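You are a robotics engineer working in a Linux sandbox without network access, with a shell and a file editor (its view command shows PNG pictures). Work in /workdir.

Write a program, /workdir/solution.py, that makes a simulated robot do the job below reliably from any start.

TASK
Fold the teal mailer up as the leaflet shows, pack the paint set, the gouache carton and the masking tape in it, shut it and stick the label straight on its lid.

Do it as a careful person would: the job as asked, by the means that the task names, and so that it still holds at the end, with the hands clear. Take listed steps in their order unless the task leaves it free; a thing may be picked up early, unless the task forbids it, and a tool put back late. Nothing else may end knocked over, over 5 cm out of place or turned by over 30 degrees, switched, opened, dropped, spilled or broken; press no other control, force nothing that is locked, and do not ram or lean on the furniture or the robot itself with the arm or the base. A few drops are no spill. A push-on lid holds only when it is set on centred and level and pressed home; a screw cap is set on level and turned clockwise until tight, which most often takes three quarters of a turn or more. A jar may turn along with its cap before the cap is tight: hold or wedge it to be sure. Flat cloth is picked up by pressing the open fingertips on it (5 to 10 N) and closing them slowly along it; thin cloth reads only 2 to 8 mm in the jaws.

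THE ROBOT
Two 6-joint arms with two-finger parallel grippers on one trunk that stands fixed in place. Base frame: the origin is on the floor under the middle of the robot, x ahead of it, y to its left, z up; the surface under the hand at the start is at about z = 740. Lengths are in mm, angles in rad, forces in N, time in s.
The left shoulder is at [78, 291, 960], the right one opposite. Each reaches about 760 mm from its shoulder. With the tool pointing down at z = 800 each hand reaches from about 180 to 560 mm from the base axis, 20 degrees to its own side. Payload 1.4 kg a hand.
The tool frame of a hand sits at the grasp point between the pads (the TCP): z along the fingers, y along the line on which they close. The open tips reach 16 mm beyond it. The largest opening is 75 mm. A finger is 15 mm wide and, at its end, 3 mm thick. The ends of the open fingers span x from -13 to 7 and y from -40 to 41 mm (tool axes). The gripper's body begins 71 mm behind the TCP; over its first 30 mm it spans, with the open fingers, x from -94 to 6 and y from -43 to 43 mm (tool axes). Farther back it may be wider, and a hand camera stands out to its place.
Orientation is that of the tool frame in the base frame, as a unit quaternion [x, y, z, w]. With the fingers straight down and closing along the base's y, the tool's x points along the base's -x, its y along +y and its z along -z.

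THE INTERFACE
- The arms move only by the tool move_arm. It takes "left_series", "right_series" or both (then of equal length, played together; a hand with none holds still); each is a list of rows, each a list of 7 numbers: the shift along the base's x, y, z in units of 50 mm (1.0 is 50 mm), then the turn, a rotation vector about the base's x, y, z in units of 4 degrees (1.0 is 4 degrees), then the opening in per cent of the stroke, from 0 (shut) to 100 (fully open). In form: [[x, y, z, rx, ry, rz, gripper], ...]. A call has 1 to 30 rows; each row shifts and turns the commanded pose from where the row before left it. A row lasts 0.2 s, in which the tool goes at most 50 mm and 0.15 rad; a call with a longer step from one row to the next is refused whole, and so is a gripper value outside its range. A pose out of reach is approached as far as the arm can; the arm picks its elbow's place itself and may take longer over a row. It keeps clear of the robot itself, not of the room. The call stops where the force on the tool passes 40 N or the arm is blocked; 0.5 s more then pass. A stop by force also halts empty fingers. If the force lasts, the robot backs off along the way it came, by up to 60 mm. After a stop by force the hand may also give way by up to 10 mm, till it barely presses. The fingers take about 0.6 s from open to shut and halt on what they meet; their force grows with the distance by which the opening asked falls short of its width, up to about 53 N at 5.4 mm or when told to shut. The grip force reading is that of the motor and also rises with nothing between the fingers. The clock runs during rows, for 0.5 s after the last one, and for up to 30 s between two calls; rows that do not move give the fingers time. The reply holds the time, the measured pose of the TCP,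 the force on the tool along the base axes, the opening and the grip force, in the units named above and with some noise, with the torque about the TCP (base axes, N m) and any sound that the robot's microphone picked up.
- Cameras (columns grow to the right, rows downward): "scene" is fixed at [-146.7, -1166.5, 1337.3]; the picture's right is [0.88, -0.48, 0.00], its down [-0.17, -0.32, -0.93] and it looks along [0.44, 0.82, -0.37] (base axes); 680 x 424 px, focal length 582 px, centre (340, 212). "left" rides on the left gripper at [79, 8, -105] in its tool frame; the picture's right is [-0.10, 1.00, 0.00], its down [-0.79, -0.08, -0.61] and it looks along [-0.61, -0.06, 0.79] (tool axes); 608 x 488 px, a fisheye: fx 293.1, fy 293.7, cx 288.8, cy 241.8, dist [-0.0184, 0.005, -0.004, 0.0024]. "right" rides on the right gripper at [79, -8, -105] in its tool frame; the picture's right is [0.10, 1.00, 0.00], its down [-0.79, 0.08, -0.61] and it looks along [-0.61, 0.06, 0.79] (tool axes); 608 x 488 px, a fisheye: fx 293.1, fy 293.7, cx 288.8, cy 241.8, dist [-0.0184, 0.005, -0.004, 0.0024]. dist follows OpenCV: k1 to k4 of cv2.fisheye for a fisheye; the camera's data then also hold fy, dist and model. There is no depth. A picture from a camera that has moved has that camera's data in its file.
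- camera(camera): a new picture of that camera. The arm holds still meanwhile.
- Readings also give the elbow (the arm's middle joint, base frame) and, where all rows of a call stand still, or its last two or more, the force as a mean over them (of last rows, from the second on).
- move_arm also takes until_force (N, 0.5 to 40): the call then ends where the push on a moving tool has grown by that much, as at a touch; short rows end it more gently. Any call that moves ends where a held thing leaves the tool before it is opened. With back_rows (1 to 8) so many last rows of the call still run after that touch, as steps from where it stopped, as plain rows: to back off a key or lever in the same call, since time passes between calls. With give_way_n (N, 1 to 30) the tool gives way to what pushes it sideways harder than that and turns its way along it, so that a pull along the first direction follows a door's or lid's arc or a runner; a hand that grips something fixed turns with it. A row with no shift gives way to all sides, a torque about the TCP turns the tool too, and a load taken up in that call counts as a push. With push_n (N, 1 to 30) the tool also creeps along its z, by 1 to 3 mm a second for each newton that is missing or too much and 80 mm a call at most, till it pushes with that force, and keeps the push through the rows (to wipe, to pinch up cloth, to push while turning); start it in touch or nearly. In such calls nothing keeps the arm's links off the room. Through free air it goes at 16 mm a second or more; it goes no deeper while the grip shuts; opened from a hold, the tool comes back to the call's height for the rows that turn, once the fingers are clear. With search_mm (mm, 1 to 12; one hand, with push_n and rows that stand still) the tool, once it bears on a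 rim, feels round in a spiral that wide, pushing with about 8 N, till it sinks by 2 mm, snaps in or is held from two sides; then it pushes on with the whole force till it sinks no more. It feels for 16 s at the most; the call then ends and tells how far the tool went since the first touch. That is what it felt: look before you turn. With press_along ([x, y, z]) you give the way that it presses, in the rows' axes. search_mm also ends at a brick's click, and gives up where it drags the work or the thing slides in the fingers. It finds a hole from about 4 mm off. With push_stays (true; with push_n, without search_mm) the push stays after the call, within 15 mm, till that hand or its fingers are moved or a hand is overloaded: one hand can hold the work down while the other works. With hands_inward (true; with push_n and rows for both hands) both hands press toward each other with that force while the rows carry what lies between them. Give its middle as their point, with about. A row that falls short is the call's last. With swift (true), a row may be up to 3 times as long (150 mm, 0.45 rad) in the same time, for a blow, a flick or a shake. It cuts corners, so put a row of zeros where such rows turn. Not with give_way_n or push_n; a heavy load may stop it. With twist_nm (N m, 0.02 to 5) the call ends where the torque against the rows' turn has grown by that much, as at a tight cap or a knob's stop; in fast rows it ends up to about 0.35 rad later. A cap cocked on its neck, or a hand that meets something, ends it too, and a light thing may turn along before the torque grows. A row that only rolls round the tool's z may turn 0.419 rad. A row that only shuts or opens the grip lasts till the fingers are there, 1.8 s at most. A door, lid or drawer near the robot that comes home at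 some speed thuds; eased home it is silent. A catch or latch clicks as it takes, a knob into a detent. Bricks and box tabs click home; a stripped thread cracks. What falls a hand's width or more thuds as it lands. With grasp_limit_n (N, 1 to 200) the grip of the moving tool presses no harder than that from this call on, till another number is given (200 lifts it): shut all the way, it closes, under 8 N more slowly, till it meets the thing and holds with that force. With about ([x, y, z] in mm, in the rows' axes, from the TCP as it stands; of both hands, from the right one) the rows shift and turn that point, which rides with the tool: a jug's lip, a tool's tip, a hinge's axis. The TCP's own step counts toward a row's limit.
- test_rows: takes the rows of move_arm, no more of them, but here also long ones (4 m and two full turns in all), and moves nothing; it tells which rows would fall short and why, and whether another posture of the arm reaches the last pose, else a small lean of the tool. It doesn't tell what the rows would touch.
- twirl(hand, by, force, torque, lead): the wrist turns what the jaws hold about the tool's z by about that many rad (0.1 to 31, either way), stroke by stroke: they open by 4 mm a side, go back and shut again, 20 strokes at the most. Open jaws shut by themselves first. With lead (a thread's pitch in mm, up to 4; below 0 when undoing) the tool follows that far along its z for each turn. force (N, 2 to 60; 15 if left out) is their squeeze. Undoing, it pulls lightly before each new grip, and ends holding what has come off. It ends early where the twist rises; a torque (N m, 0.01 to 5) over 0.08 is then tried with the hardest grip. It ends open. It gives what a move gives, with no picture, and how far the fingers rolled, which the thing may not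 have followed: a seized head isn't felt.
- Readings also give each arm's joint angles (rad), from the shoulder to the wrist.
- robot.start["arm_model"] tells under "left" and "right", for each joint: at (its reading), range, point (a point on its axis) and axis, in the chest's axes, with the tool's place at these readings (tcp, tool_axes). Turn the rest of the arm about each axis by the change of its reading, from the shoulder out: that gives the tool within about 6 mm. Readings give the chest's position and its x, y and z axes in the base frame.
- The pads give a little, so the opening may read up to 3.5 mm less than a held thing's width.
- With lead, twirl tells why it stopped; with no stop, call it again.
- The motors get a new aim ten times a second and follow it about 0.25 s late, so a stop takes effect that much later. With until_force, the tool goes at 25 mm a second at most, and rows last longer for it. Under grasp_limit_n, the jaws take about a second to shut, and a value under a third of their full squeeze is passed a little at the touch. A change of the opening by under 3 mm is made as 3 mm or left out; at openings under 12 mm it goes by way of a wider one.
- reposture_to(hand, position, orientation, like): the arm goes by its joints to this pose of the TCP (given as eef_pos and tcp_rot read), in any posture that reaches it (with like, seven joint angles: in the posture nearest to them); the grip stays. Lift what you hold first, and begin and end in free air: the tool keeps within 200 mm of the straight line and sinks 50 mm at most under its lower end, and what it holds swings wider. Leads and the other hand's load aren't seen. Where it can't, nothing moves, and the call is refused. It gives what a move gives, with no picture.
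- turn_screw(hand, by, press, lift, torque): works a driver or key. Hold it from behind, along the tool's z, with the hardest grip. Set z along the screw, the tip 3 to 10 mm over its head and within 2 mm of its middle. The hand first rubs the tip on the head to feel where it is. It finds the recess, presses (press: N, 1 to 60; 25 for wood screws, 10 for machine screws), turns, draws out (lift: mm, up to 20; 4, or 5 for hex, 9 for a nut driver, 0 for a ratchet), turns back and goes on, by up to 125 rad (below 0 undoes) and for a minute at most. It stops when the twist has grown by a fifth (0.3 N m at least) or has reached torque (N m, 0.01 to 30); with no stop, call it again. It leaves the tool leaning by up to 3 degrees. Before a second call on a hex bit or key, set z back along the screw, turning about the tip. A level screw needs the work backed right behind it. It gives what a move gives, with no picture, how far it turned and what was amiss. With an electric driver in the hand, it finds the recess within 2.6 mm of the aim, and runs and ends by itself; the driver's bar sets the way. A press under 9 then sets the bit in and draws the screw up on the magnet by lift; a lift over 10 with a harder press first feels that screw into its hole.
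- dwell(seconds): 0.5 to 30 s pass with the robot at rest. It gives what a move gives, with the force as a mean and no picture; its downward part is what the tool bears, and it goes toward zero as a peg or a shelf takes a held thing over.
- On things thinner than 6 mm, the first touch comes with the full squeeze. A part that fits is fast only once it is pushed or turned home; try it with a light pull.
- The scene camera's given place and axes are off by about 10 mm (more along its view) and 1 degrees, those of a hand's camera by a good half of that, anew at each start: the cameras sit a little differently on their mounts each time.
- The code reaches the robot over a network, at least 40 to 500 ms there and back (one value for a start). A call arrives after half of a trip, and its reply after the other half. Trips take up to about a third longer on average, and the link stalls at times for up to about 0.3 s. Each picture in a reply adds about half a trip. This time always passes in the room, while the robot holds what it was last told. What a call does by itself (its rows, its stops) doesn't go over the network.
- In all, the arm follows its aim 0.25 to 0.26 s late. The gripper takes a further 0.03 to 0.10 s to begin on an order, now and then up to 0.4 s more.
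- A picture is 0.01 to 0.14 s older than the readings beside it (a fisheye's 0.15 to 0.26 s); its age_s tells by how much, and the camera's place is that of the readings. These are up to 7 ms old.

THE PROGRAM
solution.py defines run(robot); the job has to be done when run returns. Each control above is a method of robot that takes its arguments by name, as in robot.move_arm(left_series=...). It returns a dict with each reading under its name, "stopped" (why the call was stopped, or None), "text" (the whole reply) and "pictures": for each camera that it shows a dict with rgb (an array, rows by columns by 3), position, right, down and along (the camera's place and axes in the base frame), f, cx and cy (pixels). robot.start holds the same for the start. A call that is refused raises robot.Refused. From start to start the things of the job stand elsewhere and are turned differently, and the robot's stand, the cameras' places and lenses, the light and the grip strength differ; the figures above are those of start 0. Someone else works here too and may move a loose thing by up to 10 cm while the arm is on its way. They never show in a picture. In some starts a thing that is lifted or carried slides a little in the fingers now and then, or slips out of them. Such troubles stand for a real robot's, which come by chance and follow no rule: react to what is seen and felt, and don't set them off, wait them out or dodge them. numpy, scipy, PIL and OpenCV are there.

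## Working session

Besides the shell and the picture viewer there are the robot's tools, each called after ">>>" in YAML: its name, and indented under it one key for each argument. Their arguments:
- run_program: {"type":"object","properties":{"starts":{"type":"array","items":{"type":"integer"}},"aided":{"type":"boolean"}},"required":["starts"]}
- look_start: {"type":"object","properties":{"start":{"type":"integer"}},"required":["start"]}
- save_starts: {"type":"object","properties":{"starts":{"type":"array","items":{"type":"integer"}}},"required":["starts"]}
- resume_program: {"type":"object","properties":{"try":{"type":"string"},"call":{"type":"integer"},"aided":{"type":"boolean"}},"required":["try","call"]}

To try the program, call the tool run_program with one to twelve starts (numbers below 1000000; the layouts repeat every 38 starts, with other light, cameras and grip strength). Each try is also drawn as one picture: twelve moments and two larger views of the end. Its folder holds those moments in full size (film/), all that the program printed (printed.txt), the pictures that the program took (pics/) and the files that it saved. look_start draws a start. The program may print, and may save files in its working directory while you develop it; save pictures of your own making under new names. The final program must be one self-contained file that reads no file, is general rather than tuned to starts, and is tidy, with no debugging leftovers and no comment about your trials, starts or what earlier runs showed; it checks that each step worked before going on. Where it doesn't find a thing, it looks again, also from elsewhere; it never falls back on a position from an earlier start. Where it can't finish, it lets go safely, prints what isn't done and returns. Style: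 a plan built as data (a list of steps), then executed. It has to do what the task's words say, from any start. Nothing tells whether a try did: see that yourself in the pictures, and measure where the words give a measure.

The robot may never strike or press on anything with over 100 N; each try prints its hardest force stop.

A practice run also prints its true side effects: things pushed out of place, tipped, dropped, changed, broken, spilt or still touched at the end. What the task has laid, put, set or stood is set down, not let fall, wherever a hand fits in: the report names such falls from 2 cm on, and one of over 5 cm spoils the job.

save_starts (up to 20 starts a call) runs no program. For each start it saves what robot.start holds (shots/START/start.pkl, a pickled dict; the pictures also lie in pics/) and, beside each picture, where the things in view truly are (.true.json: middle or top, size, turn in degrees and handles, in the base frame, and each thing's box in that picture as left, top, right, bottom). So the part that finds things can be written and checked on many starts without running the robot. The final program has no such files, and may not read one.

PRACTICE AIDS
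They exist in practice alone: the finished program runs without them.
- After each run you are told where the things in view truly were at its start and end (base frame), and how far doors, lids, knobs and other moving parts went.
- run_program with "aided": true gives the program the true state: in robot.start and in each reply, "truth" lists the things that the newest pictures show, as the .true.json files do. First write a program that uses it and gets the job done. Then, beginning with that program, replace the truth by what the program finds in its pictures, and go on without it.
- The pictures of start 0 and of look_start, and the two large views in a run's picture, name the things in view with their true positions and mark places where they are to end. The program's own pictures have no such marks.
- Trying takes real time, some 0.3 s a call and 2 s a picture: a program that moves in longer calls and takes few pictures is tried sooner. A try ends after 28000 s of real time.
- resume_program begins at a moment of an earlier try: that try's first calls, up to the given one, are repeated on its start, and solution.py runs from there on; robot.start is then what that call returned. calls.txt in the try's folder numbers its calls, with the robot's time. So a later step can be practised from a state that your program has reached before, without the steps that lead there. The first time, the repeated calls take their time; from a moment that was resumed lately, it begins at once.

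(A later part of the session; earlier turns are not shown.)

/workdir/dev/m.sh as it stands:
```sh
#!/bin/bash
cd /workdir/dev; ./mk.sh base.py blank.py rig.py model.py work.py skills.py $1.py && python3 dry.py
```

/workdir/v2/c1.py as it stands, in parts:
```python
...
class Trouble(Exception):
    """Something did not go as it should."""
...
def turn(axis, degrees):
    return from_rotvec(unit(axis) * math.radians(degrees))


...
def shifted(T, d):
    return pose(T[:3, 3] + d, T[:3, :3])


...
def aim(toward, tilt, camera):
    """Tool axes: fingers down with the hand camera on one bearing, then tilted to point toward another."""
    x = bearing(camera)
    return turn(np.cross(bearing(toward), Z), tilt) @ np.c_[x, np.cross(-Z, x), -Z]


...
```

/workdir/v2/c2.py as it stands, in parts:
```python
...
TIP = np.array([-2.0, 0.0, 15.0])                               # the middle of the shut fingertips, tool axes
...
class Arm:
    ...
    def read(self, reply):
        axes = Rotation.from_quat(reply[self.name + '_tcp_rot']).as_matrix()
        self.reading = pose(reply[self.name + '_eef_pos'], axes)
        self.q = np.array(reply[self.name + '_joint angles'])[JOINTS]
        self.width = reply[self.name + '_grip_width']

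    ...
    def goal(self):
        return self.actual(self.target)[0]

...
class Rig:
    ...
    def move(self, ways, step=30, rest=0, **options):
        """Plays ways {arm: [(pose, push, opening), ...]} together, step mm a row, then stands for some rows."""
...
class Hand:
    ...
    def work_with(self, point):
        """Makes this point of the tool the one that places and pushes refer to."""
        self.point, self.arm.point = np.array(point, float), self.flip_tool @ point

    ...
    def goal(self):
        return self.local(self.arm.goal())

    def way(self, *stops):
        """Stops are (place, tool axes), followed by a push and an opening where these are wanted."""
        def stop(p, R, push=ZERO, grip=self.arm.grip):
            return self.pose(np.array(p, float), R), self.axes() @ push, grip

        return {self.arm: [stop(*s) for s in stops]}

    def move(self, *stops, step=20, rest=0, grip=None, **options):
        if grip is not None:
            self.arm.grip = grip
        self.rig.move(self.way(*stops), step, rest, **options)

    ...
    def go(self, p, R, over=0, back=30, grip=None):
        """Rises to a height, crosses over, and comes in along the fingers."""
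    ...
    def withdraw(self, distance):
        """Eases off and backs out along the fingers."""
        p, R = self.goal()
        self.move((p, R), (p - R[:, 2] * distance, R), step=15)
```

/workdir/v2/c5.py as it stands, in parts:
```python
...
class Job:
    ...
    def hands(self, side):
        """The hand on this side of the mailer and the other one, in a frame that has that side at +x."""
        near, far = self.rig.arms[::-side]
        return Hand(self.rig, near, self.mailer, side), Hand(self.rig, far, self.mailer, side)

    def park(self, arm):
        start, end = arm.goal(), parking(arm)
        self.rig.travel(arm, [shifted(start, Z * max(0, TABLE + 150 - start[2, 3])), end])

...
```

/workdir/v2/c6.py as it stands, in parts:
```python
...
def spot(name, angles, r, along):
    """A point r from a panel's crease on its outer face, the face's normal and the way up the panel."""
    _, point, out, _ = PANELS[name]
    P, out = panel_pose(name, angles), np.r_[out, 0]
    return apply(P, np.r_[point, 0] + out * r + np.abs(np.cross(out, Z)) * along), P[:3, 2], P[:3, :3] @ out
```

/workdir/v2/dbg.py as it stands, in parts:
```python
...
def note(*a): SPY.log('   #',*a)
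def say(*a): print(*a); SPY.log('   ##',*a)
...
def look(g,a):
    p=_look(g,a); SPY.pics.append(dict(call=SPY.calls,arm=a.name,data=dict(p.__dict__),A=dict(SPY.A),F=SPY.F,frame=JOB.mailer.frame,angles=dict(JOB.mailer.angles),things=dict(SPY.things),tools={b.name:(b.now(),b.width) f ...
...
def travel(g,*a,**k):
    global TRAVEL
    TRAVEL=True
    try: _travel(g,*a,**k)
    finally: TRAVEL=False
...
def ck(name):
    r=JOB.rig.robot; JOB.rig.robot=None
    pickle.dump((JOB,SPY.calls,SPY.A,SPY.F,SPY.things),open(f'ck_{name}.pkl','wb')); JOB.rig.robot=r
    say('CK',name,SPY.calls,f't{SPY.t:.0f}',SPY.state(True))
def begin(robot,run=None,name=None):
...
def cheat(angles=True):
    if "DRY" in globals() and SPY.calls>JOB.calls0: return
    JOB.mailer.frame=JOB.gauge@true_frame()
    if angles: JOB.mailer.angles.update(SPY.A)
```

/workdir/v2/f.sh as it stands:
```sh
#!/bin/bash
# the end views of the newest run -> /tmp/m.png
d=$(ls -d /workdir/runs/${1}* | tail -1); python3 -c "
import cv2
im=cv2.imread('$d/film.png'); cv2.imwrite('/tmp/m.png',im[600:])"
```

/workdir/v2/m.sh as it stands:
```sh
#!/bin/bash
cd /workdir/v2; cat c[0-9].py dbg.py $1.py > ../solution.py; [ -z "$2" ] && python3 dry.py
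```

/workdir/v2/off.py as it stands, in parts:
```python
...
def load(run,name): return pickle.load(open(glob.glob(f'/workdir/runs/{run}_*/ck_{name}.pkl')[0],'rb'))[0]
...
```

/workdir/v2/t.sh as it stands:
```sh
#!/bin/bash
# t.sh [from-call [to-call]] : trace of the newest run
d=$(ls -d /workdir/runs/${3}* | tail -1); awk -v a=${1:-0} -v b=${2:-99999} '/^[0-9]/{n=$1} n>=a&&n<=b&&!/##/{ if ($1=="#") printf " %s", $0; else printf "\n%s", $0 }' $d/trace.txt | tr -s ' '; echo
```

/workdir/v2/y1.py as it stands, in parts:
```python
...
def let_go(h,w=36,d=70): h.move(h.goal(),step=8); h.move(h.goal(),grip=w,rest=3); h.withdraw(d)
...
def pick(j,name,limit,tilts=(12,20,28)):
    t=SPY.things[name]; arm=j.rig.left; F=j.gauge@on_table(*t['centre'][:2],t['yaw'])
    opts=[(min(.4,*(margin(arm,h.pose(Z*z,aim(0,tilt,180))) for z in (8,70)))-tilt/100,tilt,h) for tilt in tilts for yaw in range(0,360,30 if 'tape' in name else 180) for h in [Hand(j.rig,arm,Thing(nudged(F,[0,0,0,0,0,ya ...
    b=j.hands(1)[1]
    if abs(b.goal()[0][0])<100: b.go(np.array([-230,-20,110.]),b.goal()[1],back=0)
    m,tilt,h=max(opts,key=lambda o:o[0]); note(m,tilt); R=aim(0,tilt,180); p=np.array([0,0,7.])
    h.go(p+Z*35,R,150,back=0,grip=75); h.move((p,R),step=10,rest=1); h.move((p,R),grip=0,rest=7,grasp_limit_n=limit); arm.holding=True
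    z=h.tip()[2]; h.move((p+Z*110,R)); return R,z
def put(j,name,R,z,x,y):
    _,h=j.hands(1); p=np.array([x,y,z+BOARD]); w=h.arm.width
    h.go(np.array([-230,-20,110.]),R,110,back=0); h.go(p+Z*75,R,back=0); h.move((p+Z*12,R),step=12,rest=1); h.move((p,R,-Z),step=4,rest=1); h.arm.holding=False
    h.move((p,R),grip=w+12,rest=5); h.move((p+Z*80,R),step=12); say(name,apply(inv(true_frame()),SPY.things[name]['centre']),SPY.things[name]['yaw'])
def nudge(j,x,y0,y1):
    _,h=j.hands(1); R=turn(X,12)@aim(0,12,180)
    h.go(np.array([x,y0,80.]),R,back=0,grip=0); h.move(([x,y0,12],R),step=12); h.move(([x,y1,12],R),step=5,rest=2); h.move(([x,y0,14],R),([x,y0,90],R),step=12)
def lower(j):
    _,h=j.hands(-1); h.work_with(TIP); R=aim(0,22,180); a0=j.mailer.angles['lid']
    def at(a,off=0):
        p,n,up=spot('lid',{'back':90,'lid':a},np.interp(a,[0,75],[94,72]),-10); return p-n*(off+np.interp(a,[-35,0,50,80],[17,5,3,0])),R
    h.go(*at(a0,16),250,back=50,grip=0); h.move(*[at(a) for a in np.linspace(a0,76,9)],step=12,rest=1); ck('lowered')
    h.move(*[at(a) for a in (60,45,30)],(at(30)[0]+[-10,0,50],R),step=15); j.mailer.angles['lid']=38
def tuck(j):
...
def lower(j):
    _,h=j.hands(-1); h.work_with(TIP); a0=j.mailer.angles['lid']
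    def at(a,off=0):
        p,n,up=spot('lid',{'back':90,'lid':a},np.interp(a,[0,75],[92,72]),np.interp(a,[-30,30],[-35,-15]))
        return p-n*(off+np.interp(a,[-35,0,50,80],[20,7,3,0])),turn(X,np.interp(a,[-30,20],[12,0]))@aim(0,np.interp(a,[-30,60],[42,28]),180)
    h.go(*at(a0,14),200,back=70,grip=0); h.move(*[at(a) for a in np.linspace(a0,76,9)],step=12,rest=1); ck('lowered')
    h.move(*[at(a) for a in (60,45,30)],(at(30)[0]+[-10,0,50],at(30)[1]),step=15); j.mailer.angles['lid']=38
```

```bash
cd /workdir/v2 && python3 - <<'EOF'
s=open('y1.py').read()
a="""        p,n,up=spot('lid',{'back':90,'lid':a},np.interp(a,[0,75],[92,72]),np.interp(a,[-30,30],[-35,-15]))
        return p-n*(off+np.interp(a,[-35,0,50,80],[20,7,3,0])),turn"""
b="""        p,n,up=spot('lid',{'back':90,'lid':a},np.interp(a,[-35,0,75],[101,94,72]),np.interp(a,[-30,30],[-35,-15]))
        return p+Y*off-n*np.interp(a,[-35,0,50,80],[13,7,3,0]),turn"""
assert a in s
open('y1.py','w').write(s.replace(a,b))
EOF
./m.sh x22 | tail -1 | cut -c1-300; grep 'GAP\|JOI\|BODY\|TROU\|HIT' /tmp/dry/trace.txt | head -2| cut -c1-150 | sed 's/e-\?0,-\?0,-\?0//'
```

```text
END 391 t44 @=(397,29,741,-86,0) [375, 381, 382, 383, 384, 385, 386, 387, 388, 389]
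375 R 15,-13,76  w0 |  rHIT fl:0@1
381 R 10,-21,99  f0,0,-2 w42 !li,fl |  rHIT li:0@0 fl:0@2
```

```bash
tail -3 /workdir/runs/096_start11/calls.txt | cut -c1-150
```

```text
368 778.6 s move_arm
369 780.6 s move_arm
370 780.8 s camera
```

>>> resume_program:
  try: "096_start11"
  call: 370
  aided: true

```text
start 11: the program ran to its end; ended at 825 s after 21 calls; force stops 0; side effects: pc mailer flap is still touched; picture: runs/097_start11/film.png
truly, at the start (base frame, mm): teal mailer middle [424.0, 25.0, 741.0], turned -67.0 degrees; paint set middle [518.0, 330.0, 750.0], turned 20.0 degrees; teal mailer inside top [428.0, 27.0, 743.0], turned -67.0 degrees; gouache carton middle [405.0, 340.0, 751.0], turned 161.0 degrees; masking tape middle [441.0, 507.0, 749.0], turned 161.0 degrees; label middle [473.0, -305.0, 815.0], turned -85.0 degrees; teal mailer left inner wall middle [353.0, 193.0, 741.0], turned to 0.0 degrees (shut 90.0, open 0.0); sienna watercolour pan middle [393.0, -558.0, 752.0], turned -91.0 degrees; teal mailer left wall top middle [365.0, 165.0, 741.0], turned to 0.0 degrees (shut 90.0, open 0.0); teal mailer left outer wall middle [377.0, 136.0, 741.0], turned to -0.0 degrees (shut 90.0, open 0.0); lime watercolour pan middle [457.0, -557.0, 752.0], turned -84.0 degrees; rose watercolour pan middle [393.0, -603.0, 752.0], turned -90.0 degrees; teal mailer left front ear middle [303.0, 98.0, 741.0], turned to -0.0 degrees (shut 90.0, open 0.0); label feeder middle [523.0, -301.0, 777.0], turned -85.0 degrees; teal mailer left back ear middle [455.0, 163.0, 741.0], turned to 0.0 degrees (shut 90.0, open 0.0); grey watercolour pan middle [457.0, -605.0, 752.0], turned -93.0 degrees
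truly, at the end (base frame, mm): teal mailer middle [311.0, 28.0, 741.0], turned -102.0 degrees; paint set middle [278.0, 10.0, 753.0], turned -102.0 degrees; teal mailer inside top [315.0, 28.0, 743.0], turned -102.0 degrees; gouache carton middle [330.0, 56.0, 754.0], turned 80.0 degrees; masking tape middle [292.0, 81.0, 752.0], turned 107.0 degrees; label middle [473.0, -305.0, 815.0], turned -85.0 degrees; teal mailer tuck flap middle [357.0, 19.0, 919.0], turned to 61.1 degrees (shut 90.0, open 0.0); teal mailer lid middle [372.0, 16.0, 851.0], turned to -5.2 degrees (shut 90.0, open 0.0); teal mailer right lid wing middle [336.0, -62.0, 854.0], turned to 86.4 degrees (shut 90.0, open 0.0); teal mailer left lid wing middle [368.0, 98.0, 854.0], turned to 97.3 degrees (shut 90.0, open 0.0); teal mailer right wall top middle [293.0, -60.0, 797.0], turned to 82.8 degrees (shut 90.0, open 0.0); teal mailer front wall middle [255.0, 40.0, 769.0], turned to 89.1 degrees (shut 90.0, open 0.0); teal mailer left wall top middle [329.0, 117.0, 796.0], turned to 92.6 degrees (shut 90.0, open 0.0); teal mailer right inner wall middle [294.0, -56.0, 770.0], turned to 96.4 degrees (shut 90.0, open 0.0); teal mailer back wall middle [366.0, 17.0, 769.0], turned to 89.7 degrees (shut 90.0, open 0.0); teal mailer right front ear middle [261.0, -53.0, 768.0], turned to 89.5 degrees (shut 90.0, open 0.0)
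truly, parts that move: teal mailer left inner wall turns from 90 (shut) to 0 (open) degrees: 0 at the start, 0 to 86.6 on the way, 86.6 at the end; teal mailer left wall top turns from 90 (shut) to 0 (open) degrees: 0 at the start, 0 to 94 on the way, 92.6 at the end; teal mailer left outer wall turns from 90 (shut) to 0 (open) degrees: -0 at the start, -0 to 89.6 on the way, 89.5 at the end; teal mailer left front ear turns from 90 (shut) to 0 (open) degrees: -0 at the start, -0 to 89.5 on the way, 89.5 at the end; teal mailer left back ear turns from 90 (shut) to 0 (open) degrees: 0 at the start, 0 to 0 on the way, 0 at the end; teal mailer right lid wing turns from 90 (shut) to 0 (open) degrees: 91.8 at the start, 86.4 to 91.8 on the way, 86.4 at the end; teal mailer front wall turns from 90 (shut) to 0 (open) degrees: 90.5 at the start, 87.1 to 90.5 on the way, 89.1 at the end; teal mailer tuck flap turns from 90 (shut) to 0 (open) degrees: 75.4 at the start, 61.1 to 107 on the way, 61.1 at the end
CK lowered 375 t799 Il=87 Tl=93 Ol=90 FEl=90 BEl=90 FEr=90 Wl=97 fr=89 ba=91 Or=90 li=21 BEr=90 Tr=83 Wr=86 Ir=96 fl=75 @=(363,33,741,-89,0)
CK low 376 t802 Il=87 Tl=93 Ol=90 FEl=90 BEl=90 FEr=90 Wl=97 fr=89 ba=91 Or=90 li=4 BEr=90 Tr=83 Wr=86 Ir=96 fl=75 @=(354,30,741,-93,0)
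CK in 384 t814 Il=87 Tl=93 Ol=90 FEl=90 BEl=90 FEr=90 Wl=97 fr=89 ba=90 Or=90 li=-4 BEr=90 Tr=83 Wr=86 Ir=96 fl=76 @=(354,30,741,-93,0)
CK down 387 t820 Il=87 Tl=93 Ol=90 FEl=90 BEl=90 FEr=90 Wl=97 fr=87 ba=90 Or=90 li=-12 BEr=90 Tr=83 Wr=86 Ir=96 fl=74 @=(331,33,767,-95,27)
CK shut 391 t824 Il=87 Tl=93 Ol=90 FEl=90 BEl=90 FEr=90 Wl=97 fr=89 ba=90 Or=90 li=-5 BEr=90 Tr=83 Wr=86 Ir=96 fl=61 @=(311,28,741,-102,0)
END 391 t824 Il=87 Tl=93 Ol=90 FEl=90 BEl=90 FEr=90 Wl=97 fr=89 ba=90 Or=90 li=-5 BEr=90 Tr=83 Wr=86 Ir=96 fl=61 @=(311,28,741,-102,0) []
```

```bash
cd /workdir/v2 && ./t.sh 371 | cut -c1-220; ./f.sh
```

```text
371 L -231,-20,111 e-1,-0,1 w62 | 
372 L -304,-106,207 e-0,1,2 w62 | 
373 R 81,126,190 e-1,2,4 w0 | 
374 R 33,134,137 e-2,-1,1 w0 | 
375 R 7,6,99 e-8,19,23 w0 !li,fl | Wl=97 ba=91 li=21 @=(363,33,741,-89,0)
376 R 24,20,183 e-1,1,-0 w0 | li=4 @=(354,30,741,-93,0)
377 R 14,-21,170 e-2,-0,1 w42 | li=6 fl=88
378 R 14,-22,156 e4,-1,6 w42 | li=7 fl=107
379 R 12,-26,122 e2,-5,-4 f0,0,-2 w42 | ba=90 li=-1
380 R 13,-26,107 e3,-5,-5 f0,0,-2 w42 | li=-4 fl=101
381 R 15,-25,91 e5,-4,-7 f0,0,-2 w42 | fl=76
382 R 16,-27,77 e6,-4,-8 f0,0,-2 w42 | 
383 R 14,-30,67 e4,-5,-7 f0,0,-2 w42 | 
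384 R 15,-32,60 e5,-4,-7 f0,0,-2 w42 | 
385 R 9,-33,70 e-1,13,8 f0,0,-2 w74 | li=-2 fl=74 @=(340,32,742,-95,0)
386 R 7,-54,54 e-3,12,6 f0,0,-4 w74 | fr=87 li=-10 @=(332,32,766,-95,25)
387 R 6,-56,53 e-4,10,5 f0,0,-9 w74 | li=-12 @=(331,33,767,-95,27)
388 R 11,-60,70 e1,6,-0 w75 | fr=89 li=-3 fl=72 @=(311,28,741,-102,0)
389 R 11,-63,132 e1,3,2 w75 | li=-5 fl=61
```

View /tmp/m.png

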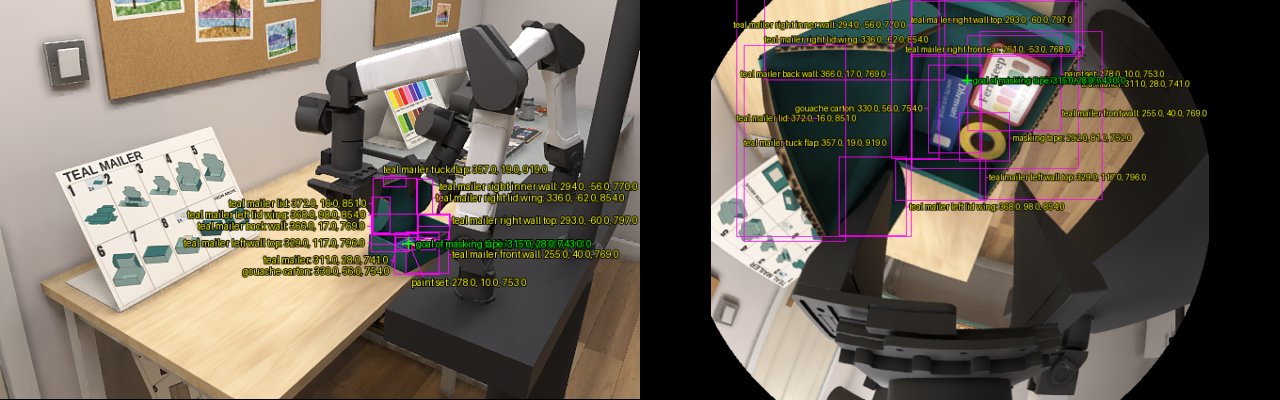

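```bash
cd /workdir/v2 && ./t.sh 266 281 092 | cut -c1-170; grep -h -A0 "^27[0-9] \|^280 " /workdir/runs/092_start11/calls.txt | tr '\n' ';'; echo; grep -h "^30[7-9] \|^31[0-4] " /workdir/runs/093_start11/calls.txt | tr '\n' ';'
```

```text
266 L -29,92,177 e1,-1,-2 w60 | 
267 L -31,88,180 e-1,-5,1 w2 !fl | ba=90 li=-9 fl=8 @=(427,89,742,-90,0)
268 L -31,78,183 e-1,2,1 w2 !fl | li=-6 fl=5 @=(427,89,742,-90,1)
269 L -31,73,185 e-1,-3,3 f-0,-2,-12 w2 !fl | ba=91 li=-4 fl=2 @=(425,89,741,-90,0)
270 R 158,91,116 e1,-1,-2 w0 | 
271 R 116,90,119 e-1,-2,1 w0 | Wr=1
272 R 116,71,120 e-3,-2,-1 f-0,-2,0 w0 | li=1 Wr=14 fl=-5 # [2. 0.] [-2.1 2.4]
273 R 115,59,123 e-1,3,-1 f-1,-2,0 w0 | li=3 Wr=27 fl=-8 @=(425,90,741,-90,0) # [1.8 0.4] [2.4 2.3]
274 R 110,48,124 e6,7,-2 f-1,-2,0 w0 | Wr=50 @=(424,90,741,-90,0) # [2.1 0.8] [8.5 3.3]
275 R 83,29,128 e-7,-6,-0 f-3,-1,0 w0 | Wr=102 # [3. 1.1] [-7.8 -5.3]
276 R 73,31,126 e-2,-4,-2 f-2,0,-0 w0 | Wr=121 # [2.1 0.6] [-0.5 -3.7]
277 R 61,36,127 e-3,-3,-0 f-2,1,-0 w0 !fl,li | Wr=144 @=(424,90,742,-90,0) # [2.1 0.1] [-0.2 -4. ]
278 R 54,49,122 e0,-0,-3 f-1,2,-0 w0 !fl,Wr,li | Wr=168 fl=-7 # [ 2.2 -0.3] [-0.2 0.6]
279 R 52,61,121 e4,-1,-2 f-0,2,-0 w0 !li,fl,Wr | li=-2 Wr=172 fl=1 @=(425,89,743,-90,1) # [ 2.1 -0.3] [1.3 4.1]
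280 R 140,26,147 e-0,1,-1 w0 | li=-3 Wr=92 @=(425,89,741,-90,0)
270 573.8 s move_arm;271 574.8 s move_arm;272 576.6 s move_arm;273 577.8 s move_arm;274 579.0 s move_arm;275 580.3 s move_arm;276 581.5 s move_arm;277 582.5 s move_arm;278 583.6 s move_arm;279 584.6 s move_arm;280 587.8 s move_arm;
307 644.7 s move_arm;308 645.7 s move_arm;309 646.7 s move_arm;310 647.7 s move_arm;311 648.5 s move_arm;312 649.4 s move_arm;313 650.2 s move_arm;314 653.6 s move_arm;
```

```bash
cd /workdir/v2 && cat > x23.py <<'EOF'
exec(open('/workdir/v2/y1.py').read())
def experiment(robot):
    j=begin(robot,'095','cl'); h=j.hands(-1)[1]; A=j.mailer.angles
    def at(a,f):
        p,n,up=spot('flap',{'back':A['back'],'lid':a-A['back'],'flap':f},18,-30); return p+1.5*n,turn(X,a+f-90)@aim(0,25,180)
    h.move(h.goal(),step=8)
    for s in ((70,45),(50,85),(35,115),(25,135),(20,150)): h.move(at(*s),step=12)
    for k in range(5): h.move(h.goal(),rest=24)
    h.move(at(35,115),at(50,90),step=12,rest=1); let_go(h,40,70)
    for k in range(4): h.move(h.goal(),rest=24)
    ck('flap')
EOF
./m.sh x23 n
```

```text
(no output)
```

>>> resume_program:
  try: "095_start11"
  call: 318
  aided: true

```text
start 11: the program ran to its end; ended at 728 s after 19 calls; force stops 0; side effects: pc mailer left side is still touched; pc mailer left inner is still touched; picture: runs/098_start11/film.png
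truly, at the start (base frame, mm): teal mailer middle [424.0, 25.0, 741.0], turned -67.0 degrees; paint set middle [518.0, 330.0, 750.0], turned 20.0 degrees; teal mailer inside top [428.0, 27.0, 743.0], turned -67.0 degrees; gouache carton middle [405.0, 340.0, 751.0], turned 161.0 degrees; masking tape middle [441.0, 507.0, 749.0], turned 161.0 degrees; label middle [473.0, -305.0, 815.0], turned -85.0 degrees; teal mailer left inner wall middle [353.0, 193.0, 741.0], turned to 0.0 degrees (shut 90.0, open 0.0); sienna watercolour pan middle [393.0, -558.0, 752.0], turned -91.0 degrees; teal mailer left wall top middle [365.0, 165.0, 741.0], turned to 0.0 degrees (shut 90.0, open 0.0); teal mailer left outer wall middle [377.0, 136.0, 741.0], turned to -0.0 degrees (shut 90.0, open 0.0); lime watercolour pan middle [457.0, -557.0, 752.0], turned -84.0 degrees; rose watercolour pan middle [393.0, -603.0, 752.0], turned -90.0 degrees; teal mailer left front ear middle [303.0, 98.0, 741.0], turned to -0.0 degrees (shut 90.0, open 0.0); label feeder middle [523.0, -301.0, 777.0], turned -85.0 degrees; teal mailer left back ear middle [455.0, 163.0, 741.0], turned to 0.0 degrees (shut 90.0, open 0.0); grey watercolour pan middle [457.0, -605.0, 752.0], turned -93.0 degrees
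truly, at the end (base frame, mm): teal mailer middle [391.0, 30.0, 748.0], turned -91.0 degrees; paint set middle [518.0, 330.0, 750.0], turned 20.0 degrees; teal mailer inside top [395.0, 30.0, 750.0], turned -91.0 degrees; gouache carton middle [405.0, 340.0, 751.0], turned 161.0 degrees; masking tape middle [441.0, 507.0, 749.0], turned 161.0 degrees; label middle [473.0, -305.0, 815.0], turned -85.0 degrees; teal mailer left front ear middle [361.0, 122.0, 768.0], turned to 89.5 degrees (shut 90.0, open 0.0); teal mailer left wall top middle [392.0, 124.0, 796.0], turned to 94.1 degrees (shut 90.0, open 0.0); teal mailer left outer wall middle [392.0, 125.0, 769.0], turned to 89.6 degrees (shut 90.0, open 0.0); teal mailer left inner wall middle [392.0, 118.0, 769.0], turned to 86.4 degrees (shut 90.0, open 0.0); teal mailer left back ear middle [424.0, 121.0, 768.0], turned to 89.5 degrees (shut 90.0, open 0.0); teal mailer right lid wing middle [466.0, -44.0, 866.0], turned to 91.8 degrees (shut 90.0, open 0.0); teal mailer front wall middle [335.0, 32.0, 776.0], turned to 90.5 degrees (shut 90.0, open 0.0); teal mailer tuck flap middle [497.0, 40.0, 905.0], turned to 88.5 degrees (shut 90.0, open 0.0); teal mailer lid middle [482.0, 36.0, 847.0], turned to -37.3 degrees (shut 90.0, open 0.0); teal mailer left lid wing middle [468.0, 116.0, 854.0], turned to 97.7 degrees (shut 90.0, open 0.0)
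truly, parts that move: teal mailer left inner wall turns from 90 (shut) to 0 (open) degrees: 0 at the start, 0 to 93.7 on the way, 86.4 at the end; teal mailer left wall top turns from 90 (shut) to 0 (open) degrees: 0 at the start, 0 to 94.1 on the way, 94.1 at the end; teal mailer left outer wall turns from 90 (shut) to 0 (open) degrees: -0 at the start, -0 to 89.6 on the way, 89.6 at the end; teal mailer left front ear turns from 90 (shut) to 0 (open) degrees: -0 at the start, -0 to 89.5 on the way, 89.5 at the end; teal mailer left back ear turns from 90 (shut) to 0 (open) degrees: 0 at the start, 0 to 89.5 on the way, 89.5 at the end; teal mailer tuck flap turns from 90 (shut) to 0 (open) degrees: 5 at the start, 4.6 to 147.3 on the way, 88.5 at the end; teal mailer left lid wing turns from 90 (shut) to 0 (open) degrees: 97.7 at the start, 97.7 to 97.7 on the way, 97.7 at the end; teal mailer lid turns from 90 (shut) to 0 (open) degrees: -5.5 at the start, -64.1 to -5.2 on the way, -37.3 at the end
CK flap 337 t728 Il=86 Tl=94 Ol=90 FEl=90 BEl=90 FEr=90 Wl=98 fr=90 ba=89 Or=90 li=-37 BEr=90 Tr=83 Wr=92 Ir=96 fl=88 @=(391,30,748,-91,4)
END 337 t728 Il=86 Tl=94 Ol=90 FEl=90 BEl=90 FEr=90 Wl=98 fr=90 ba=89 Or=90 li=-37 BEr=90 Tr=83 Wr=92 Ir=96 fl=88 @=(391,30,748,-91,4) []
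```

```bash
cd /workdir/v2 && ./t.sh 323 | cut -c1-170
```

```text
323 R 25,138,117 e-5,-0,8 w2 !fl | Il=90 li=-61 fl=133 @=(392,28,744,-90,2)
324 R 25,141,109 e-5,0,12 w2 !fl | Tl=91 li=-64 fl=147 @=(392,28,745,-90,2)
325 R 24,142,109 e-6,1,12 w2 !fl | @=(392,29,745,-90,2)
326 R 24,142,109 e-6,1,12 w2 !fl | 
327 R 24,142,109 e-6,1,12 w2 !fl | 
328 R 24,142,109 e-6,1,12 w2 !fl | ba=88
329 R 24,142,109 e-6,1,12 w2 !fl | 
330 R 24,114,156 e-6,1,4 w2 !fl | Il=89 li=-38 fl=92
331 R 25,114,156 e-5,2,4 w2 !fl | 
332 R 29,115,154 e-1,2,2 w40 | Il=86 Tl=94 ba=89 li=-37 fl=88 @=(392,29,748,-90,4)
333 R 58,64,194 e-1,1,1 w40 | 
334 R 58,65,194 e-2,1,2 w40 | @=(391,30,748,-90,4)
335 R 58,65,194 e-2,1,2 w40 | @=(391,30,748,-91,4)
336 R 58,65,194 e-2,1,2 w40 | 
337 R 58,65,194 e-2,1,2 w40 | 
```

```bash
cd /workdir/v2 && python3 - <<'EOF'
s=open('y1.py').read()
a="h.go(*at(a0,14),200,back=70,grip=0); h.move(*[at(a) for a in np.linspace(a0,76,9)],step=12,rest=1); ck('lowered')"
b="h.go(*at(a0,14),200,back=70,grip=0); ck('behind')\n    for a in np.linspace(a0,76,9): h.move(at(a),step=12); note(round(a))\n    h.move(at(76),rest=25); ck('lowered')"
assert a in s
open('y1.py','w').write(s.replace(a,b).replace("grip=w+12,rest=5","grip=w+10,rest=5"))
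EOF
cat > x24.py <<'EOF'
exec(open('/workdir/v2/y1.py').read())
def experiment(robot):
    j=begin(robot,'098','flap'); j.mailer.angles.update(lid=-37,flap=88); let_go(j.hands(-1)[0],36,50); j.park(j.rig.right); cheat()
    put(j,'gouache carton',*pick(j,'gouache carton',8),-27,8); cheat(); nudge(j,-27,-20,22); cheat()
    put(j,'paint set',*pick(j,'paint set',14),36,-12); cheat()
    put(j,'masking tape',*pick(j,'masking tape',8),-42,-10)
    b=j.hands(1)[1]; b.go(np.array([-230,-20,110.]),b.goal()[1],back=0); j.park(j.rig.left); cheat(); ck('packed')
    lower(j); ck('low'); cheat()
    if j.mailer.angles['lid']>30: tuck(j); ck('shut')
EOF
./m.sh x24 | tail -1 | cut -c1-300; grep 'GAP\|JOI\|BODY\|TROU' /tmp/dry/trace.txt | cut -c1-150 | sed 's/e-\?0,-\?0,-\?0//'
```

```text
END 406 t154 @=(391,30,748,-91,4) [350, 351, 383, 384, 385, 398, 399, 400, 401, 402, 403, 404, 405, 406]
```

>>> resume_program:
  try: "098_start11"
  call: 337
  aided: true

```text
start 11: the program ran to its end; ended at 790 s after 24 calls; force stops 0; side effects: none; picture: runs/099_start11/film.png
truly, at the start (base frame, mm): teal mailer middle [424.0, 25.0, 741.0], turned -67.0 degrees; paint set middle [518.0, 330.0, 750.0], turned 20.0 degrees; teal mailer inside top [428.0, 27.0, 743.0], turned -67.0 degrees; gouache carton middle [405.0, 340.0, 751.0], turned 161.0 degrees; masking tape middle [441.0, 507.0, 749.0], turned 161.0 degrees; label middle [473.0, -305.0, 815.0], turned -85.0 degrees; teal mailer left inner wall middle [353.0, 193.0, 741.0], turned to 0.0 degrees (shut 90.0, open 0.0); sienna watercolour pan middle [393.0, -558.0, 752.0], turned -91.0 degrees; teal mailer left wall top middle [365.0, 165.0, 741.0], turned to 0.0 degrees (shut 90.0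, open 0.0); teal mailer left outer wall middle [377.0, 136.0, 741.0], turned to -0.0 degrees (shut 90.0, open 0.0); lime watercolour pan middle [457.0, -557.0, 752.0], turned -84.0 degrees; rose watercolour pan middle [393.0, -603.0, 752.0], turned -90.0 degrees; teal mailer left front ear middle [303.0, 98.0, 741.0], turned to -0.0 degrees (shut 90.0, open 0.0); label feeder middle [523.0, -301.0, 777.0], turned -85.0 degrees; teal mailer left back ear middle [455.0, 163.0, 741.0], turned to 0.0 degrees (shut 90.0, open 0.0); grey watercolour pan middle [457.0, -605.0, 752.0], turned -93.0 degrees
truly, at the end (base frame, mm): teal mailer middle [397.0, 31.0, 741.0], turned -89.0 degrees; paint set middle [513.0, 336.0, 750.0], turned 25.0 degrees; teal mailer inside top [401.0, 31.0, 743.0], turned -89.0 degrees; gouache carton middle [434.0, 64.0, 754.0], turned 89.0 degrees; masking tape middle [441.0, 507.0, 749.0], turned 161.0 degrees; label middle [473.0, -305.0, 815.0], turned -85.0 degrees; teal mailer left lid wing middle [471.0, 111.0, 853.0], turned to 97.6 degrees (shut 90.0, open 0.0); mailer leaflet middle [754.0, 402.0, 873.0], turned -89.0 degrees; teal mailer left wall top middle [396.0, 121.0, 796.0], turned to 92.8 degrees (shut 90.0, open 0.0); teal mailer left outer wall middle [396.0, 125.0, 769.0], turned to 89.5 degrees (shut 90.0, open 0.0); teal mailer left inner wall middle [396.0, 117.0, 769.0], turned to 86.4 degrees (shut 90.0, open 0.0); teal mailer left front ear middle [364.0, 121.0, 767.0], turned to 89.5 degrees (shut 90.0, open 0.0); teal mailer tuck flap middle [502.0, 32.0, 899.0], turned to 88.4 degrees (shut 90.0, open 0.0); teal mailer lid middle [487.0, 32.0, 840.0], turned to -36.7 degrees (shut 90.0, open 0.0); label feeder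 middle [523.0, -301.0, 777.0], turned -85.0 degrees; teal mailer back wall middle [454.0, 32.0, 769.0], turned to 89.3 degrees (shut 90.0, open 0.0)
truly, parts that move: teal mailer left inner wall turns from 90 (shut) to 0 (open) degrees: 0 at the start, 0 to 93.7 on the way, 86.4 at the end; teal mailer left wall top turns from 90 (shut) to 0 (open) degrees: 0 at the start, 0 to 94.1 on the way, 92.8 at the end; teal mailer left outer wall turns from 90 (shut) to 0 (open) degrees: -0 at the start, -0 to 89.6 on the way, 89.5 at the end; teal mailer left front ear turns from 90 (shut) to 0 (open) degrees: -0 at the start, -0 to 89.5 on the way, 89.5 at the end; teal mailer left back ear turns from 90 (shut) to 0 (open) degrees: 0 at the start, 0 to 0 on the way, 0 at the end; teal mailer tuck flap turns from 90 (shut) to 0 (open) degrees: 5 at the start, 4.6 to 147.3 on the way, 88.4 at the end; teal mailer left lid wing turns from 90 (shut) to 0 (open) degrees: 97.7 at the start, 97.6 to 97.7 on the way, 97.6 at the end; teal mailer lid turns from 90 (shut) to 0 (open) degrees: -5.5 at the start, -64.1 to -5.2 on the way, -36.7 at the end
gouache carton [-33.9   8.6  14. ] 91.0
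TROUBLE a move was cut short: stopped in row 6 (left hand): the held thing left the tool; the commanded pose is now the measured one
END 361 t790 Il=86 Tl=93 Ol=90 FEl=90 BEl=90 FEr=90 Wl=98 fr=90 ba=89 Or=90 li=-37 BEr=90 Tr=83 Wr=92 Ir=96 fl=88 @=(397,31,741,-89,0) [361]
```

```bash
cd /workdir/v2 && ./t.sh 364 367 | cut -c1-170;  ./t.sh 381 | cut -c1-170; ./f.sh
```

```text
(no output)
```

```bash
cd /workdir/v2 && ./t.sh 357 361 | cut -c1-170; tail -2 /workdir/runs/099_start11/calls.txt; python3 - <<'EOF'
exec(open('/workdir/v2/off.py').read())
j=load('098','flap'); print(j.gauge.round(3)); print(j.rig.left.fit, j.rig.right.fit)
EOF
```

```text
357 L -229,-19,110 e1,1,-0 w0 | # 0.28 12
358 L -296,129,44 e1,3,2 w75 | 
359 L -298,127,8 e-1,1,1 w75 | 
360 L -299,128,5 e-2,1,-2 w54 | 
361 L -297,126,112 e0,0,0 w33 | STOP a move was cut short: stopped in row 6 (left hand): the held thing left the tool; the commanded pose is now the measured one
360 787.8 s move_arm
361 790.2 s move_arm
[[ 1. -0.  0.  3.]
 [-0.  1.  0.  5.]
 [ 0.  0.  1.  0.]
 [ 0.  0.  0.  1.]]
[-0.3 -0.4 -0.2  1.7 -0.8  0.5  9.1  0.5 -0.8  0.  -0.7  0.   2.6  1.7  5.3 -0.2  0.1 -1. ] [-0.1 -0.3 -1.   0.6 -0.3  0.1  0.5 -1.4 -3.   0.1 -1.1 -0.  -2.3 -3.8  4.6 -0.4 -0.4  0.5]
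```

```bash
cd /workdir/v2 && cat >> y1.py <<'EOF'
_pick=pick
def pick(j,name,limit):
    for _ in range(3):
        try: return _pick(j,name,limit)
        except Trouble as e:
            say('slip'); a=j.rig.left; a.holding=False; a.grip=75; j.rig.travel(a,[shifted(a.goal(),Z*30)])
    raise Trouble('no')
EOF
sed -i "s/'paint set',14/'paint set',22/" x24.py; ./m.sh x24 n
```

```text
(no output)
```

>>> resume_program:
  try: "098_start11"
  call: 337
  aided: true

```text
start 11: the program ran to its end; ended at 863 s after 56 calls; force stops 0; side effects: none; picture: runs/100_start11/film.png
truly, at the start (base frame, mm): teal mailer middle [424.0, 25.0, 741.0], turned -67.0 degrees; paint set middle [518.0, 330.0, 750.0], turned 20.0 degrees; teal mailer inside top [428.0, 27.0, 743.0], turned -67.0 degrees; gouache carton middle [405.0, 340.0, 751.0], turned 161.0 degrees; masking tape middle [441.0, 507.0, 749.0], turned 161.0 degrees; label middle [473.0, -305.0, 815.0], turned -85.0 degrees; teal mailer left inner wall middle [353.0, 193.0, 741.0], turned to 0.0 degrees (shut 90.0, open 0.0); sienna watercolour pan middle [393.0, -558.0, 752.0], turned -91.0 degrees; teal mailer left wall top middle [365.0, 165.0, 741.0], turned to 0.0 degrees (shut 90.0, open 0.0); teal mailer left outer wall middle [377.0, 136.0, 741.0], turned to -0.0 degrees (shut 90.0, open 0.0); lime watercolour pan middle [457.0, -557.0, 752.0], turned -84.0 degrees; rose watercolour pan middle [393.0, -603.0, 752.0], turned -90.0 degrees; teal mailer left front ear middle [303.0, 98.0, 741.0], turned to -0.0 degrees (shut 90.0, open 0.0); label feeder middle [523.0, -301.0, 777.0], turned -85.0 degrees; teal mailer left back ear middle [455.0, 163.0, 741.0], turned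 to 0.0 degrees (shut 90.0, open 0.0); grey watercolour pan middle [457.0, -605.0, 752.0], turned -93.0 degrees
truly, at the end (base frame, mm): teal mailer middle [347.0, 43.0, 741.0], turned -93.0 degrees; paint set middle [334.0, 21.0, 753.0], turned -93.0 degrees; teal mailer inside top [351.0, 43.0, 743.0], turned -93.0 degrees; gouache carton middle [388.0, 73.0, 754.0], turned 86.0 degrees; masking tape middle [338.0, 93.0, 752.0], turned 111.0 degrees; label middle [473.0, -305.0, 815.0], turned -85.0 degrees; teal mailer tuck flap middle [367.0, 42.0, 904.0], turned to 88.3 degrees (shut 90.0, open 0.0); teal mailer lid middle [397.0, 40.0, 851.0], turned to 4.5 degrees (shut 90.0, open 0.0); teal mailer right lid wing middle [372.0, -41.0, 850.0], turned to 88.1 degrees (shut 90.0, open 0.0); teal mailer left lid wing middle [382.0, 121.0, 850.0], turned to 97.5 degrees (shut 90.0, open 0.0); teal mailer right wall top middle [342.0, -47.0, 797.0], turned to 82.8 degrees (shut 90.0, open 0.0); teal mailer back wall middle [403.0, 40.0, 769.0], turned to 91.3 degrees (shut 90.0, open 0.0); teal mailer right back ear middle [373.0, -49.0, 767.0], turned to 89.5 degrees (shut 90.0, open 0.0); teal mailer right inner wall middle [342.0, -43.0, 770.0], turned to 96.4 degrees (shut 90.0, open 0.0); teal mailer right outer wall middle [342.0, -50.0, 769.0], turned to 89.5 degrees (shut 90.0, open 0.0); teal mailer left wall top middle [352.0, 133.0, 796.0], turned to 92.8 degrees (shut 90.0, open 0.0)
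truly, parts that move: teal mailer left inner wall turns from 90 (shut) to 0 (open) degrees: 0 at the start, 0 to 86.5 on the way, 86.5 at the end; teal mailer left wall top turns from 90 (shut) to 0 (open) degrees: 0 at the start, 0 to 94.1 on the way, 92.8 at the end; teal mailer left outer wall turns from 90 (shut) to 0 (open) degrees: -0 at the start, -0 to 89.6 on the way, 89.5 at the end; teal mailer left front ear turns from 90 (shut) to 0 (open) degrees: -0 at the start, -0 to 89.5 on the way, 89.5 at the end; teal mailer left back ear turns from 90 (shut) to 0 (open) degrees: 0 at the start, 0 to 89.5 on the way, 89.5 at the end; teal mailer right lid wing turns from 90 (shut) to 0 (open) degrees: 91.8 at the start, 88.1 to 91.8 on the way, 88.1 at the end; teal mailer front wall turns from 90 (shut) to 0 (open) degrees: 90.5 at the start, 89.9 to 90.5 on the way, 89.9 at the end; teal mailer tuck flap turns from 90 (shut) to 0 (open) degrees: 88.5 at the start, 88.3 to 88.5 on the way, 88.3 at the end
gouache carton [-33.7   8.2  14. ] 92.0
paint set [23.7 -9.8 13. ] -88.0
masking tape [-47.4 -11.4  12. ] 116.0
CK packed 380 t837 Il=86 Tl=93 Ol=90 FEl=90 BEl=90 FEr=90 Wl=98 fr=90 ba=89 Or=90 li=-37 BEr=90 Tr=83 Wr=88 Ir=96 fl=88 @=(396,31,741,-88,0)
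CK behind 382 t844 Il=86 Tl=93 Ol=90 FEl=90 BEl=90 FEr=90 Wl=98 fr=90 ba=89 Or=90 li=-37 BEr=90 Tr=83 Wr=88 Ir=96 fl=88 @=(396,31,741,-88,0)
CK lowered 392 t860 Il=86 Tl=93 Ol=90 FEl=90 BEl=90 FEr=90 Wl=98 fr=90 ba=91 Or=90 li=19 BEr=90 Tr=83 Wr=88 Ir=96 fl=88 @=(351,45,741,-91,0)
CK low 393 t863 Il=86 Tl=93 Ol=90 FEl=90 BEl=90 FEr=90 Wl=98 fr=90 ba=91 Or=90 li=4 BEr=90 Tr=83 Wr=88 Ir=96 fl=88 @=(347,43,741,-93,0)
END 393 t863 Il=86 Tl=93 Ol=90 FEl=90 BEl=90 FEr=90 Wl=98 fr=90 ba=91 Or=90 li=4 BEr=90 Tr=83 Wr=88 Ir=96 fl=88 @=(347,43,741,-93,0) []
```

```bash
cd /workdir/v2 && ./t.sh 364 367 | cut -c1-170;  ./t.sh 381 | cut -c1-170; ./f.sh
```

```text
364 L 36,-14,19 e-0,-2,-3 w53 !fr | 
365 L 37,-13,15 e1,-1,5 f0,0,-1 w53 !fr | 
366 L 39,-10,16 e3,2,7 w64 !fr | @=(395,31,741,-88,0)
367 L 37,-13,89 e1,-1,-0 w64 | Wr=88

381 R 81,131,180 e-1,-1,1 w0 | 
382 R 34,142,129 e-1,-1,1 w0 | 
383 R 35,131,129 e-0,2,1 w0 !li,fl | li=-35 @=(395,31,741,-88,0) # -37
384 R 34,109,142 e2,3,-0 w0 !fl,li | ba=90 li=-26 # -23
385 R 28,88,152 e0,7,2 w0 !fl | ba=91 li=-21 @=(387,34,741,-88,0) # -9
386 R 22,67,156 e-1,11,7 w0 !fl | li=-20 @=(371,39,741,-90,0) # 5
387 R 16,47,154 e-3,14,12 w0 !fl | li=-18 @=(356,44,741,-90,0) # 19
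388 R 12,28,140 e-3,13,10 w0 !fl | li=-5 @=(352,45,741,-91,0) # 34
389 R 13,7,118 e-2,6,4 w0 !fl | li=9 # 48
390 R 12,-3,101 e-3,5,5 w0 !fl,li | li=17 @=(351,45,741,-91,0) # 62
391 R 12,-3,98 e-3,10,22 w0 !li,fl | li=19 # 76
392 R 12,-3,98 e-3,10,22 w0 !li,fl | 
393 R 25,21,185 e-0,2,1 w0 | li=4 @=(347,43,741,-93,0)
```

```bash
cd /workdir/v2 && cat >> y1.py <<'EOF'
def lidat(a,off=0,r=None,push=0):
    p,n,up=spot('lid',{'back':90,'lid':a},r or np.interp(a,[-35,0,60],[101,94,70]),np.interp(a,[-30,30],[-30,-20]))
    return p+Y*off-n*np.interp(a,[-35,0,50,80],[13,7,3,0]),turn(X,np.interp(a,[-30,20],[12,0]))@aim(0,np.interp(a,[-30,60],[42,38]),180),n*push
SR=turn(X,35)@aim(0,30,180)
def shut(j):
    _,h=j.hands(-1); _,L=j.hands(1); h.work_with(TIP); L.work_with(TIP); a0=j.mailer.angles['lid']
    L.go(np.array([10,-72,42.]),SR,110,back=30,grip=0); L.move(([10,-62,42],SR),step=5,rest=1); ck('stop')
    for a in np.linspace(a0,58,8): h.move(lidat(a,push=1),step=12); note(round(a))
    h.move(lidat(58,push=1.5),rest=10); ck('lowered')
    L.move(([10,-74,44],SR),([10,-74,76],SR),step=8); L.move(([10,-48,76],SR,Y),step=4,rest=2); ck('pushed')
    for a,y,z in ((65,-49,70),(72,-51,66),(78,-54,64)):
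        j.rig.move({**h.way(lidat(a,push=2)),**L.way(([10,y,z],SR,Y))},step=4,rest=2)
    ck('in'); L.move(([10,-80,70],SR)); L.withdraw(50)
    h.move(lidat(90,push=3),step=4,rest=2); h.move(lidat(90,push=9),rest=20); ck('down')
    h.move(lidat(90),lidat(80),lidat(65),lidat(50),step=6,rest=5); h.withdraw(60)
EOF
cat > x25.py <<'EOF'
exec(open('/workdir/v2/y1.py').read())
def experiment(robot):
    j=begin(robot,'100','behind'); shut(j); j.rig.look(j.rig.left); ck('shut')
EOF
./m.sh x25 | tail -1 | cut -c1-300; grep 'GAP\|JOI\|BODY\|TROU' /tmp/dry/trace.txt | cut -c1-150 | sed 's/e-\?0,-\?0,-\?0//'
```

```text
END 406 t47 @=(396,31,741,-88,0) [386, 387, 388]
```

>>> resume_program:
  try: "100_start11"
  call: 382
  aided: true

```text
start 11: the program ran to its end; ended at 893 s after 24 calls; force stops 0; side effects: none; picture: runs/101_start11/film.png
truly, at the start (base frame, mm): teal mailer middle [424.0, 25.0, 741.0], turned -67.0 degrees; paint set middle [518.0, 330.0, 750.0], turned 20.0 degrees; teal mailer inside top [428.0, 27.0, 743.0], turned -67.0 degrees; gouache carton middle [405.0, 340.0, 751.0], turned 161.0 degrees; masking tape middle [441.0, 507.0, 749.0], turned 161.0 degrees; label middle [473.0, -305.0, 815.0], turned -85.0 degrees; teal mailer left inner wall middle [353.0, 193.0, 741.0], turned to 0.0 degrees (shut 90.0, open 0.0); sienna watercolour pan middle [393.0, -558.0, 752.0], turned -91.0 degrees; teal mailer left wall top middle [365.0, 165.0, 741.0], turned to 0.0 degrees (shut 90.0, open 0.0); teal mailer left outer wall middle [377.0, 136.0, 741.0], turned to -0.0 degrees (shut 90.0, open 0.0); lime watercolour pan middle [457.0, -557.0, 752.0], turned -84.0 degrees; rose watercolour pan middle [393.0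, -603.0, 752.0], turned -90.0 degrees; teal mailer left front ear middle [303.0, 98.0, 741.0], turned to -0.0 degrees (shut 90.0, open 0.0); label feeder middle [523.0, -301.0, 777.0], turned -85.0 degrees; teal mailer left back ear middle [455.0, 163.0, 741.0], turned to 0.0 degrees (shut 90.0, open 0.0); grey watercolour pan middle [457.0, -605.0, 752.0], turned -93.0 degrees
truly, at the end (base frame, mm): teal mailer middle [392.0, 31.0, 741.0], turned -89.0 degrees; paint set middle [383.0, 8.0, 753.0], turned -88.0 degrees; teal mailer inside top [396.0, 31.0, 743.0], turned -89.0 degrees; gouache carton middle [431.0, 64.0, 754.0], turned 91.0 degrees; masking tape middle [382.0, 76.0, 752.0], turned 120.0 degrees; label middle [473.0, -305.0, 815.0], turned -85.0 degrees; teal mailer tuck flap middle [341.0, 30.0, 851.0], turned to 71.7 degrees (shut 90.0, open 0.0); teal mailer right lid wing middle [392.0, -52.0, 815.0], turned to 88.7 degrees (shut 90.0, open 0.0); teal mailer lid middle [404.0, 31.0, 830.0], turned to 50.6 degrees (shut 90.0, open 0.0); teal mailer front wall middle [336.0, 30.0, 769.0], turned to 90.8 degrees (shut 90.0, open 0.0); teal mailer right wall top middle [394.0, -59.0, 797.0], turned to 82.7 degrees (shut 90.0, open 0.0); teal mailer left lid wing middle [389.0, 110.0, 816.0], turned to 97.5 degrees (shut 90.0, open 0.0); teal mailer left front ear middle [359.0, 120.0, 767.0], turned to 89.5 degrees (shut 90.0, open 0.0); teal mailer left wall top middle [390.0, 121.0, 796.0], turned to 92.8 degrees (shut 90.0, open 0.0); teal mailer right inner wall middle [393.0, -56.0, 770.0], turned to 96.4 degrees (shut 90.0, open 0.0); teal mailer right outer wall middle [394.0, -63.0, 769.0], turned to 89.5 degrees (shut 90.0, open 0.0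)
truly, parts that move: teal mailer left inner wall turns from 90 (shut) to 0 (open) degrees: 0 at the start, 0 to 86.4 on the way, 86.4 at the end; teal mailer left wall top turns from 90 (shut) to 0 (open) degrees: 0 at the start, 0 to 94.1 on the way, 92.8 at the end; teal mailer left outer wall turns from 90 (shut) to 0 (open) degrees: -0 at the start, -0 to 89.6 on the way, 89.5 at the end; teal mailer left front ear turns from 90 (shut) to 0 (open) degrees: -0 at the start, -0 to 89.5 on the way, 89.5 at the end; teal mailer left back ear turns from 90 (shut) to 0 (open) degrees: 0 at the start, 0 to 89.5 on the way, 89.5 at the end; teal mailer right lid wing turns from 90 (shut) to 0 (open) degrees: 91.8 at the start, 87.9 to 91.8 on the way, 88.7 at the end; teal mailer front wall turns from 90 (shut) to 0 (open) degrees: 90.5 at the start, 89.7 to 91.1 on the way, 90.8 at the end; teal mailer tuck flap turns from 90 (shut) to 0 (open) degrees: 88.5 at the start, 65.7 to 101.8 on the way, 71.7 at the end
CK stop 385 t856 Il=86 Tl=93 Ol=90 FEl=90 BEl=90 FEr=90 Wl=98 fr=90 ba=89 Or=90 li=-37 BEr=90 Tr=83 Wr=88 Ir=96 fl=88 @=(396,32,741,-88,0)
CK lowered 394 t868 Il=86 Tl=93 Ol=90 FEl=90 BEl=90 FEr=90 Wl=98 fr=90 ba=91 Or=90 li=47 BEr=90 Tr=83 Wr=88 Ir=96 fl=88 @=(395,32,741,-88,0)
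CK pushed 396 t873 Il=86 Tl=93 Ol=90 FEl=90 BEl=90 FEr=90 Wl=98 fr=90 ba=91 Or=90 li=47 BEr=90 Tr=83 Wr=88 Ir=96 fl=99 @=(395,32,741,-88,0)
CK in 399 t877 Il=86 Tl=93 Ol=90 FEl=90 BEl=90 FEr=90 Wl=98 fr=90 ba=91 Or=90 li=53 BEr=90 Tr=83 Wr=88 Ir=96 fl=100 @=(395,32,741,-88,0)
CK down 403 t887 Il=86 Tl=93 Ol=90 FEl=90 BEl=90 FEr=90 Wl=98 fr=91 ba=91 Or=90 li=84 BEr=90 Tr=83 Wr=89 Ir=96 fl=66 @=(394,31,741,-88,0)
CK shut 406 t893 Il=86 Tl=93 Ol=90 FEl=90 BEl=90 FEr=90 Wl=98 fr=91 ba=91 Or=90 li=51 BEr=90 Tr=83 Wr=89 Ir=96 fl=72 @=(392,31,741,-89,0)
END 406 t893 Il=86 Tl=93 Ol=90 FEl=90 BEl=90 FEr=90 Wl=98 fr=91 ba=91 Or=90 li=51 BEr=90 Tr=83 Wr=89 Ir=96 fl=72 @=(392,31,741,-89,0) []
```

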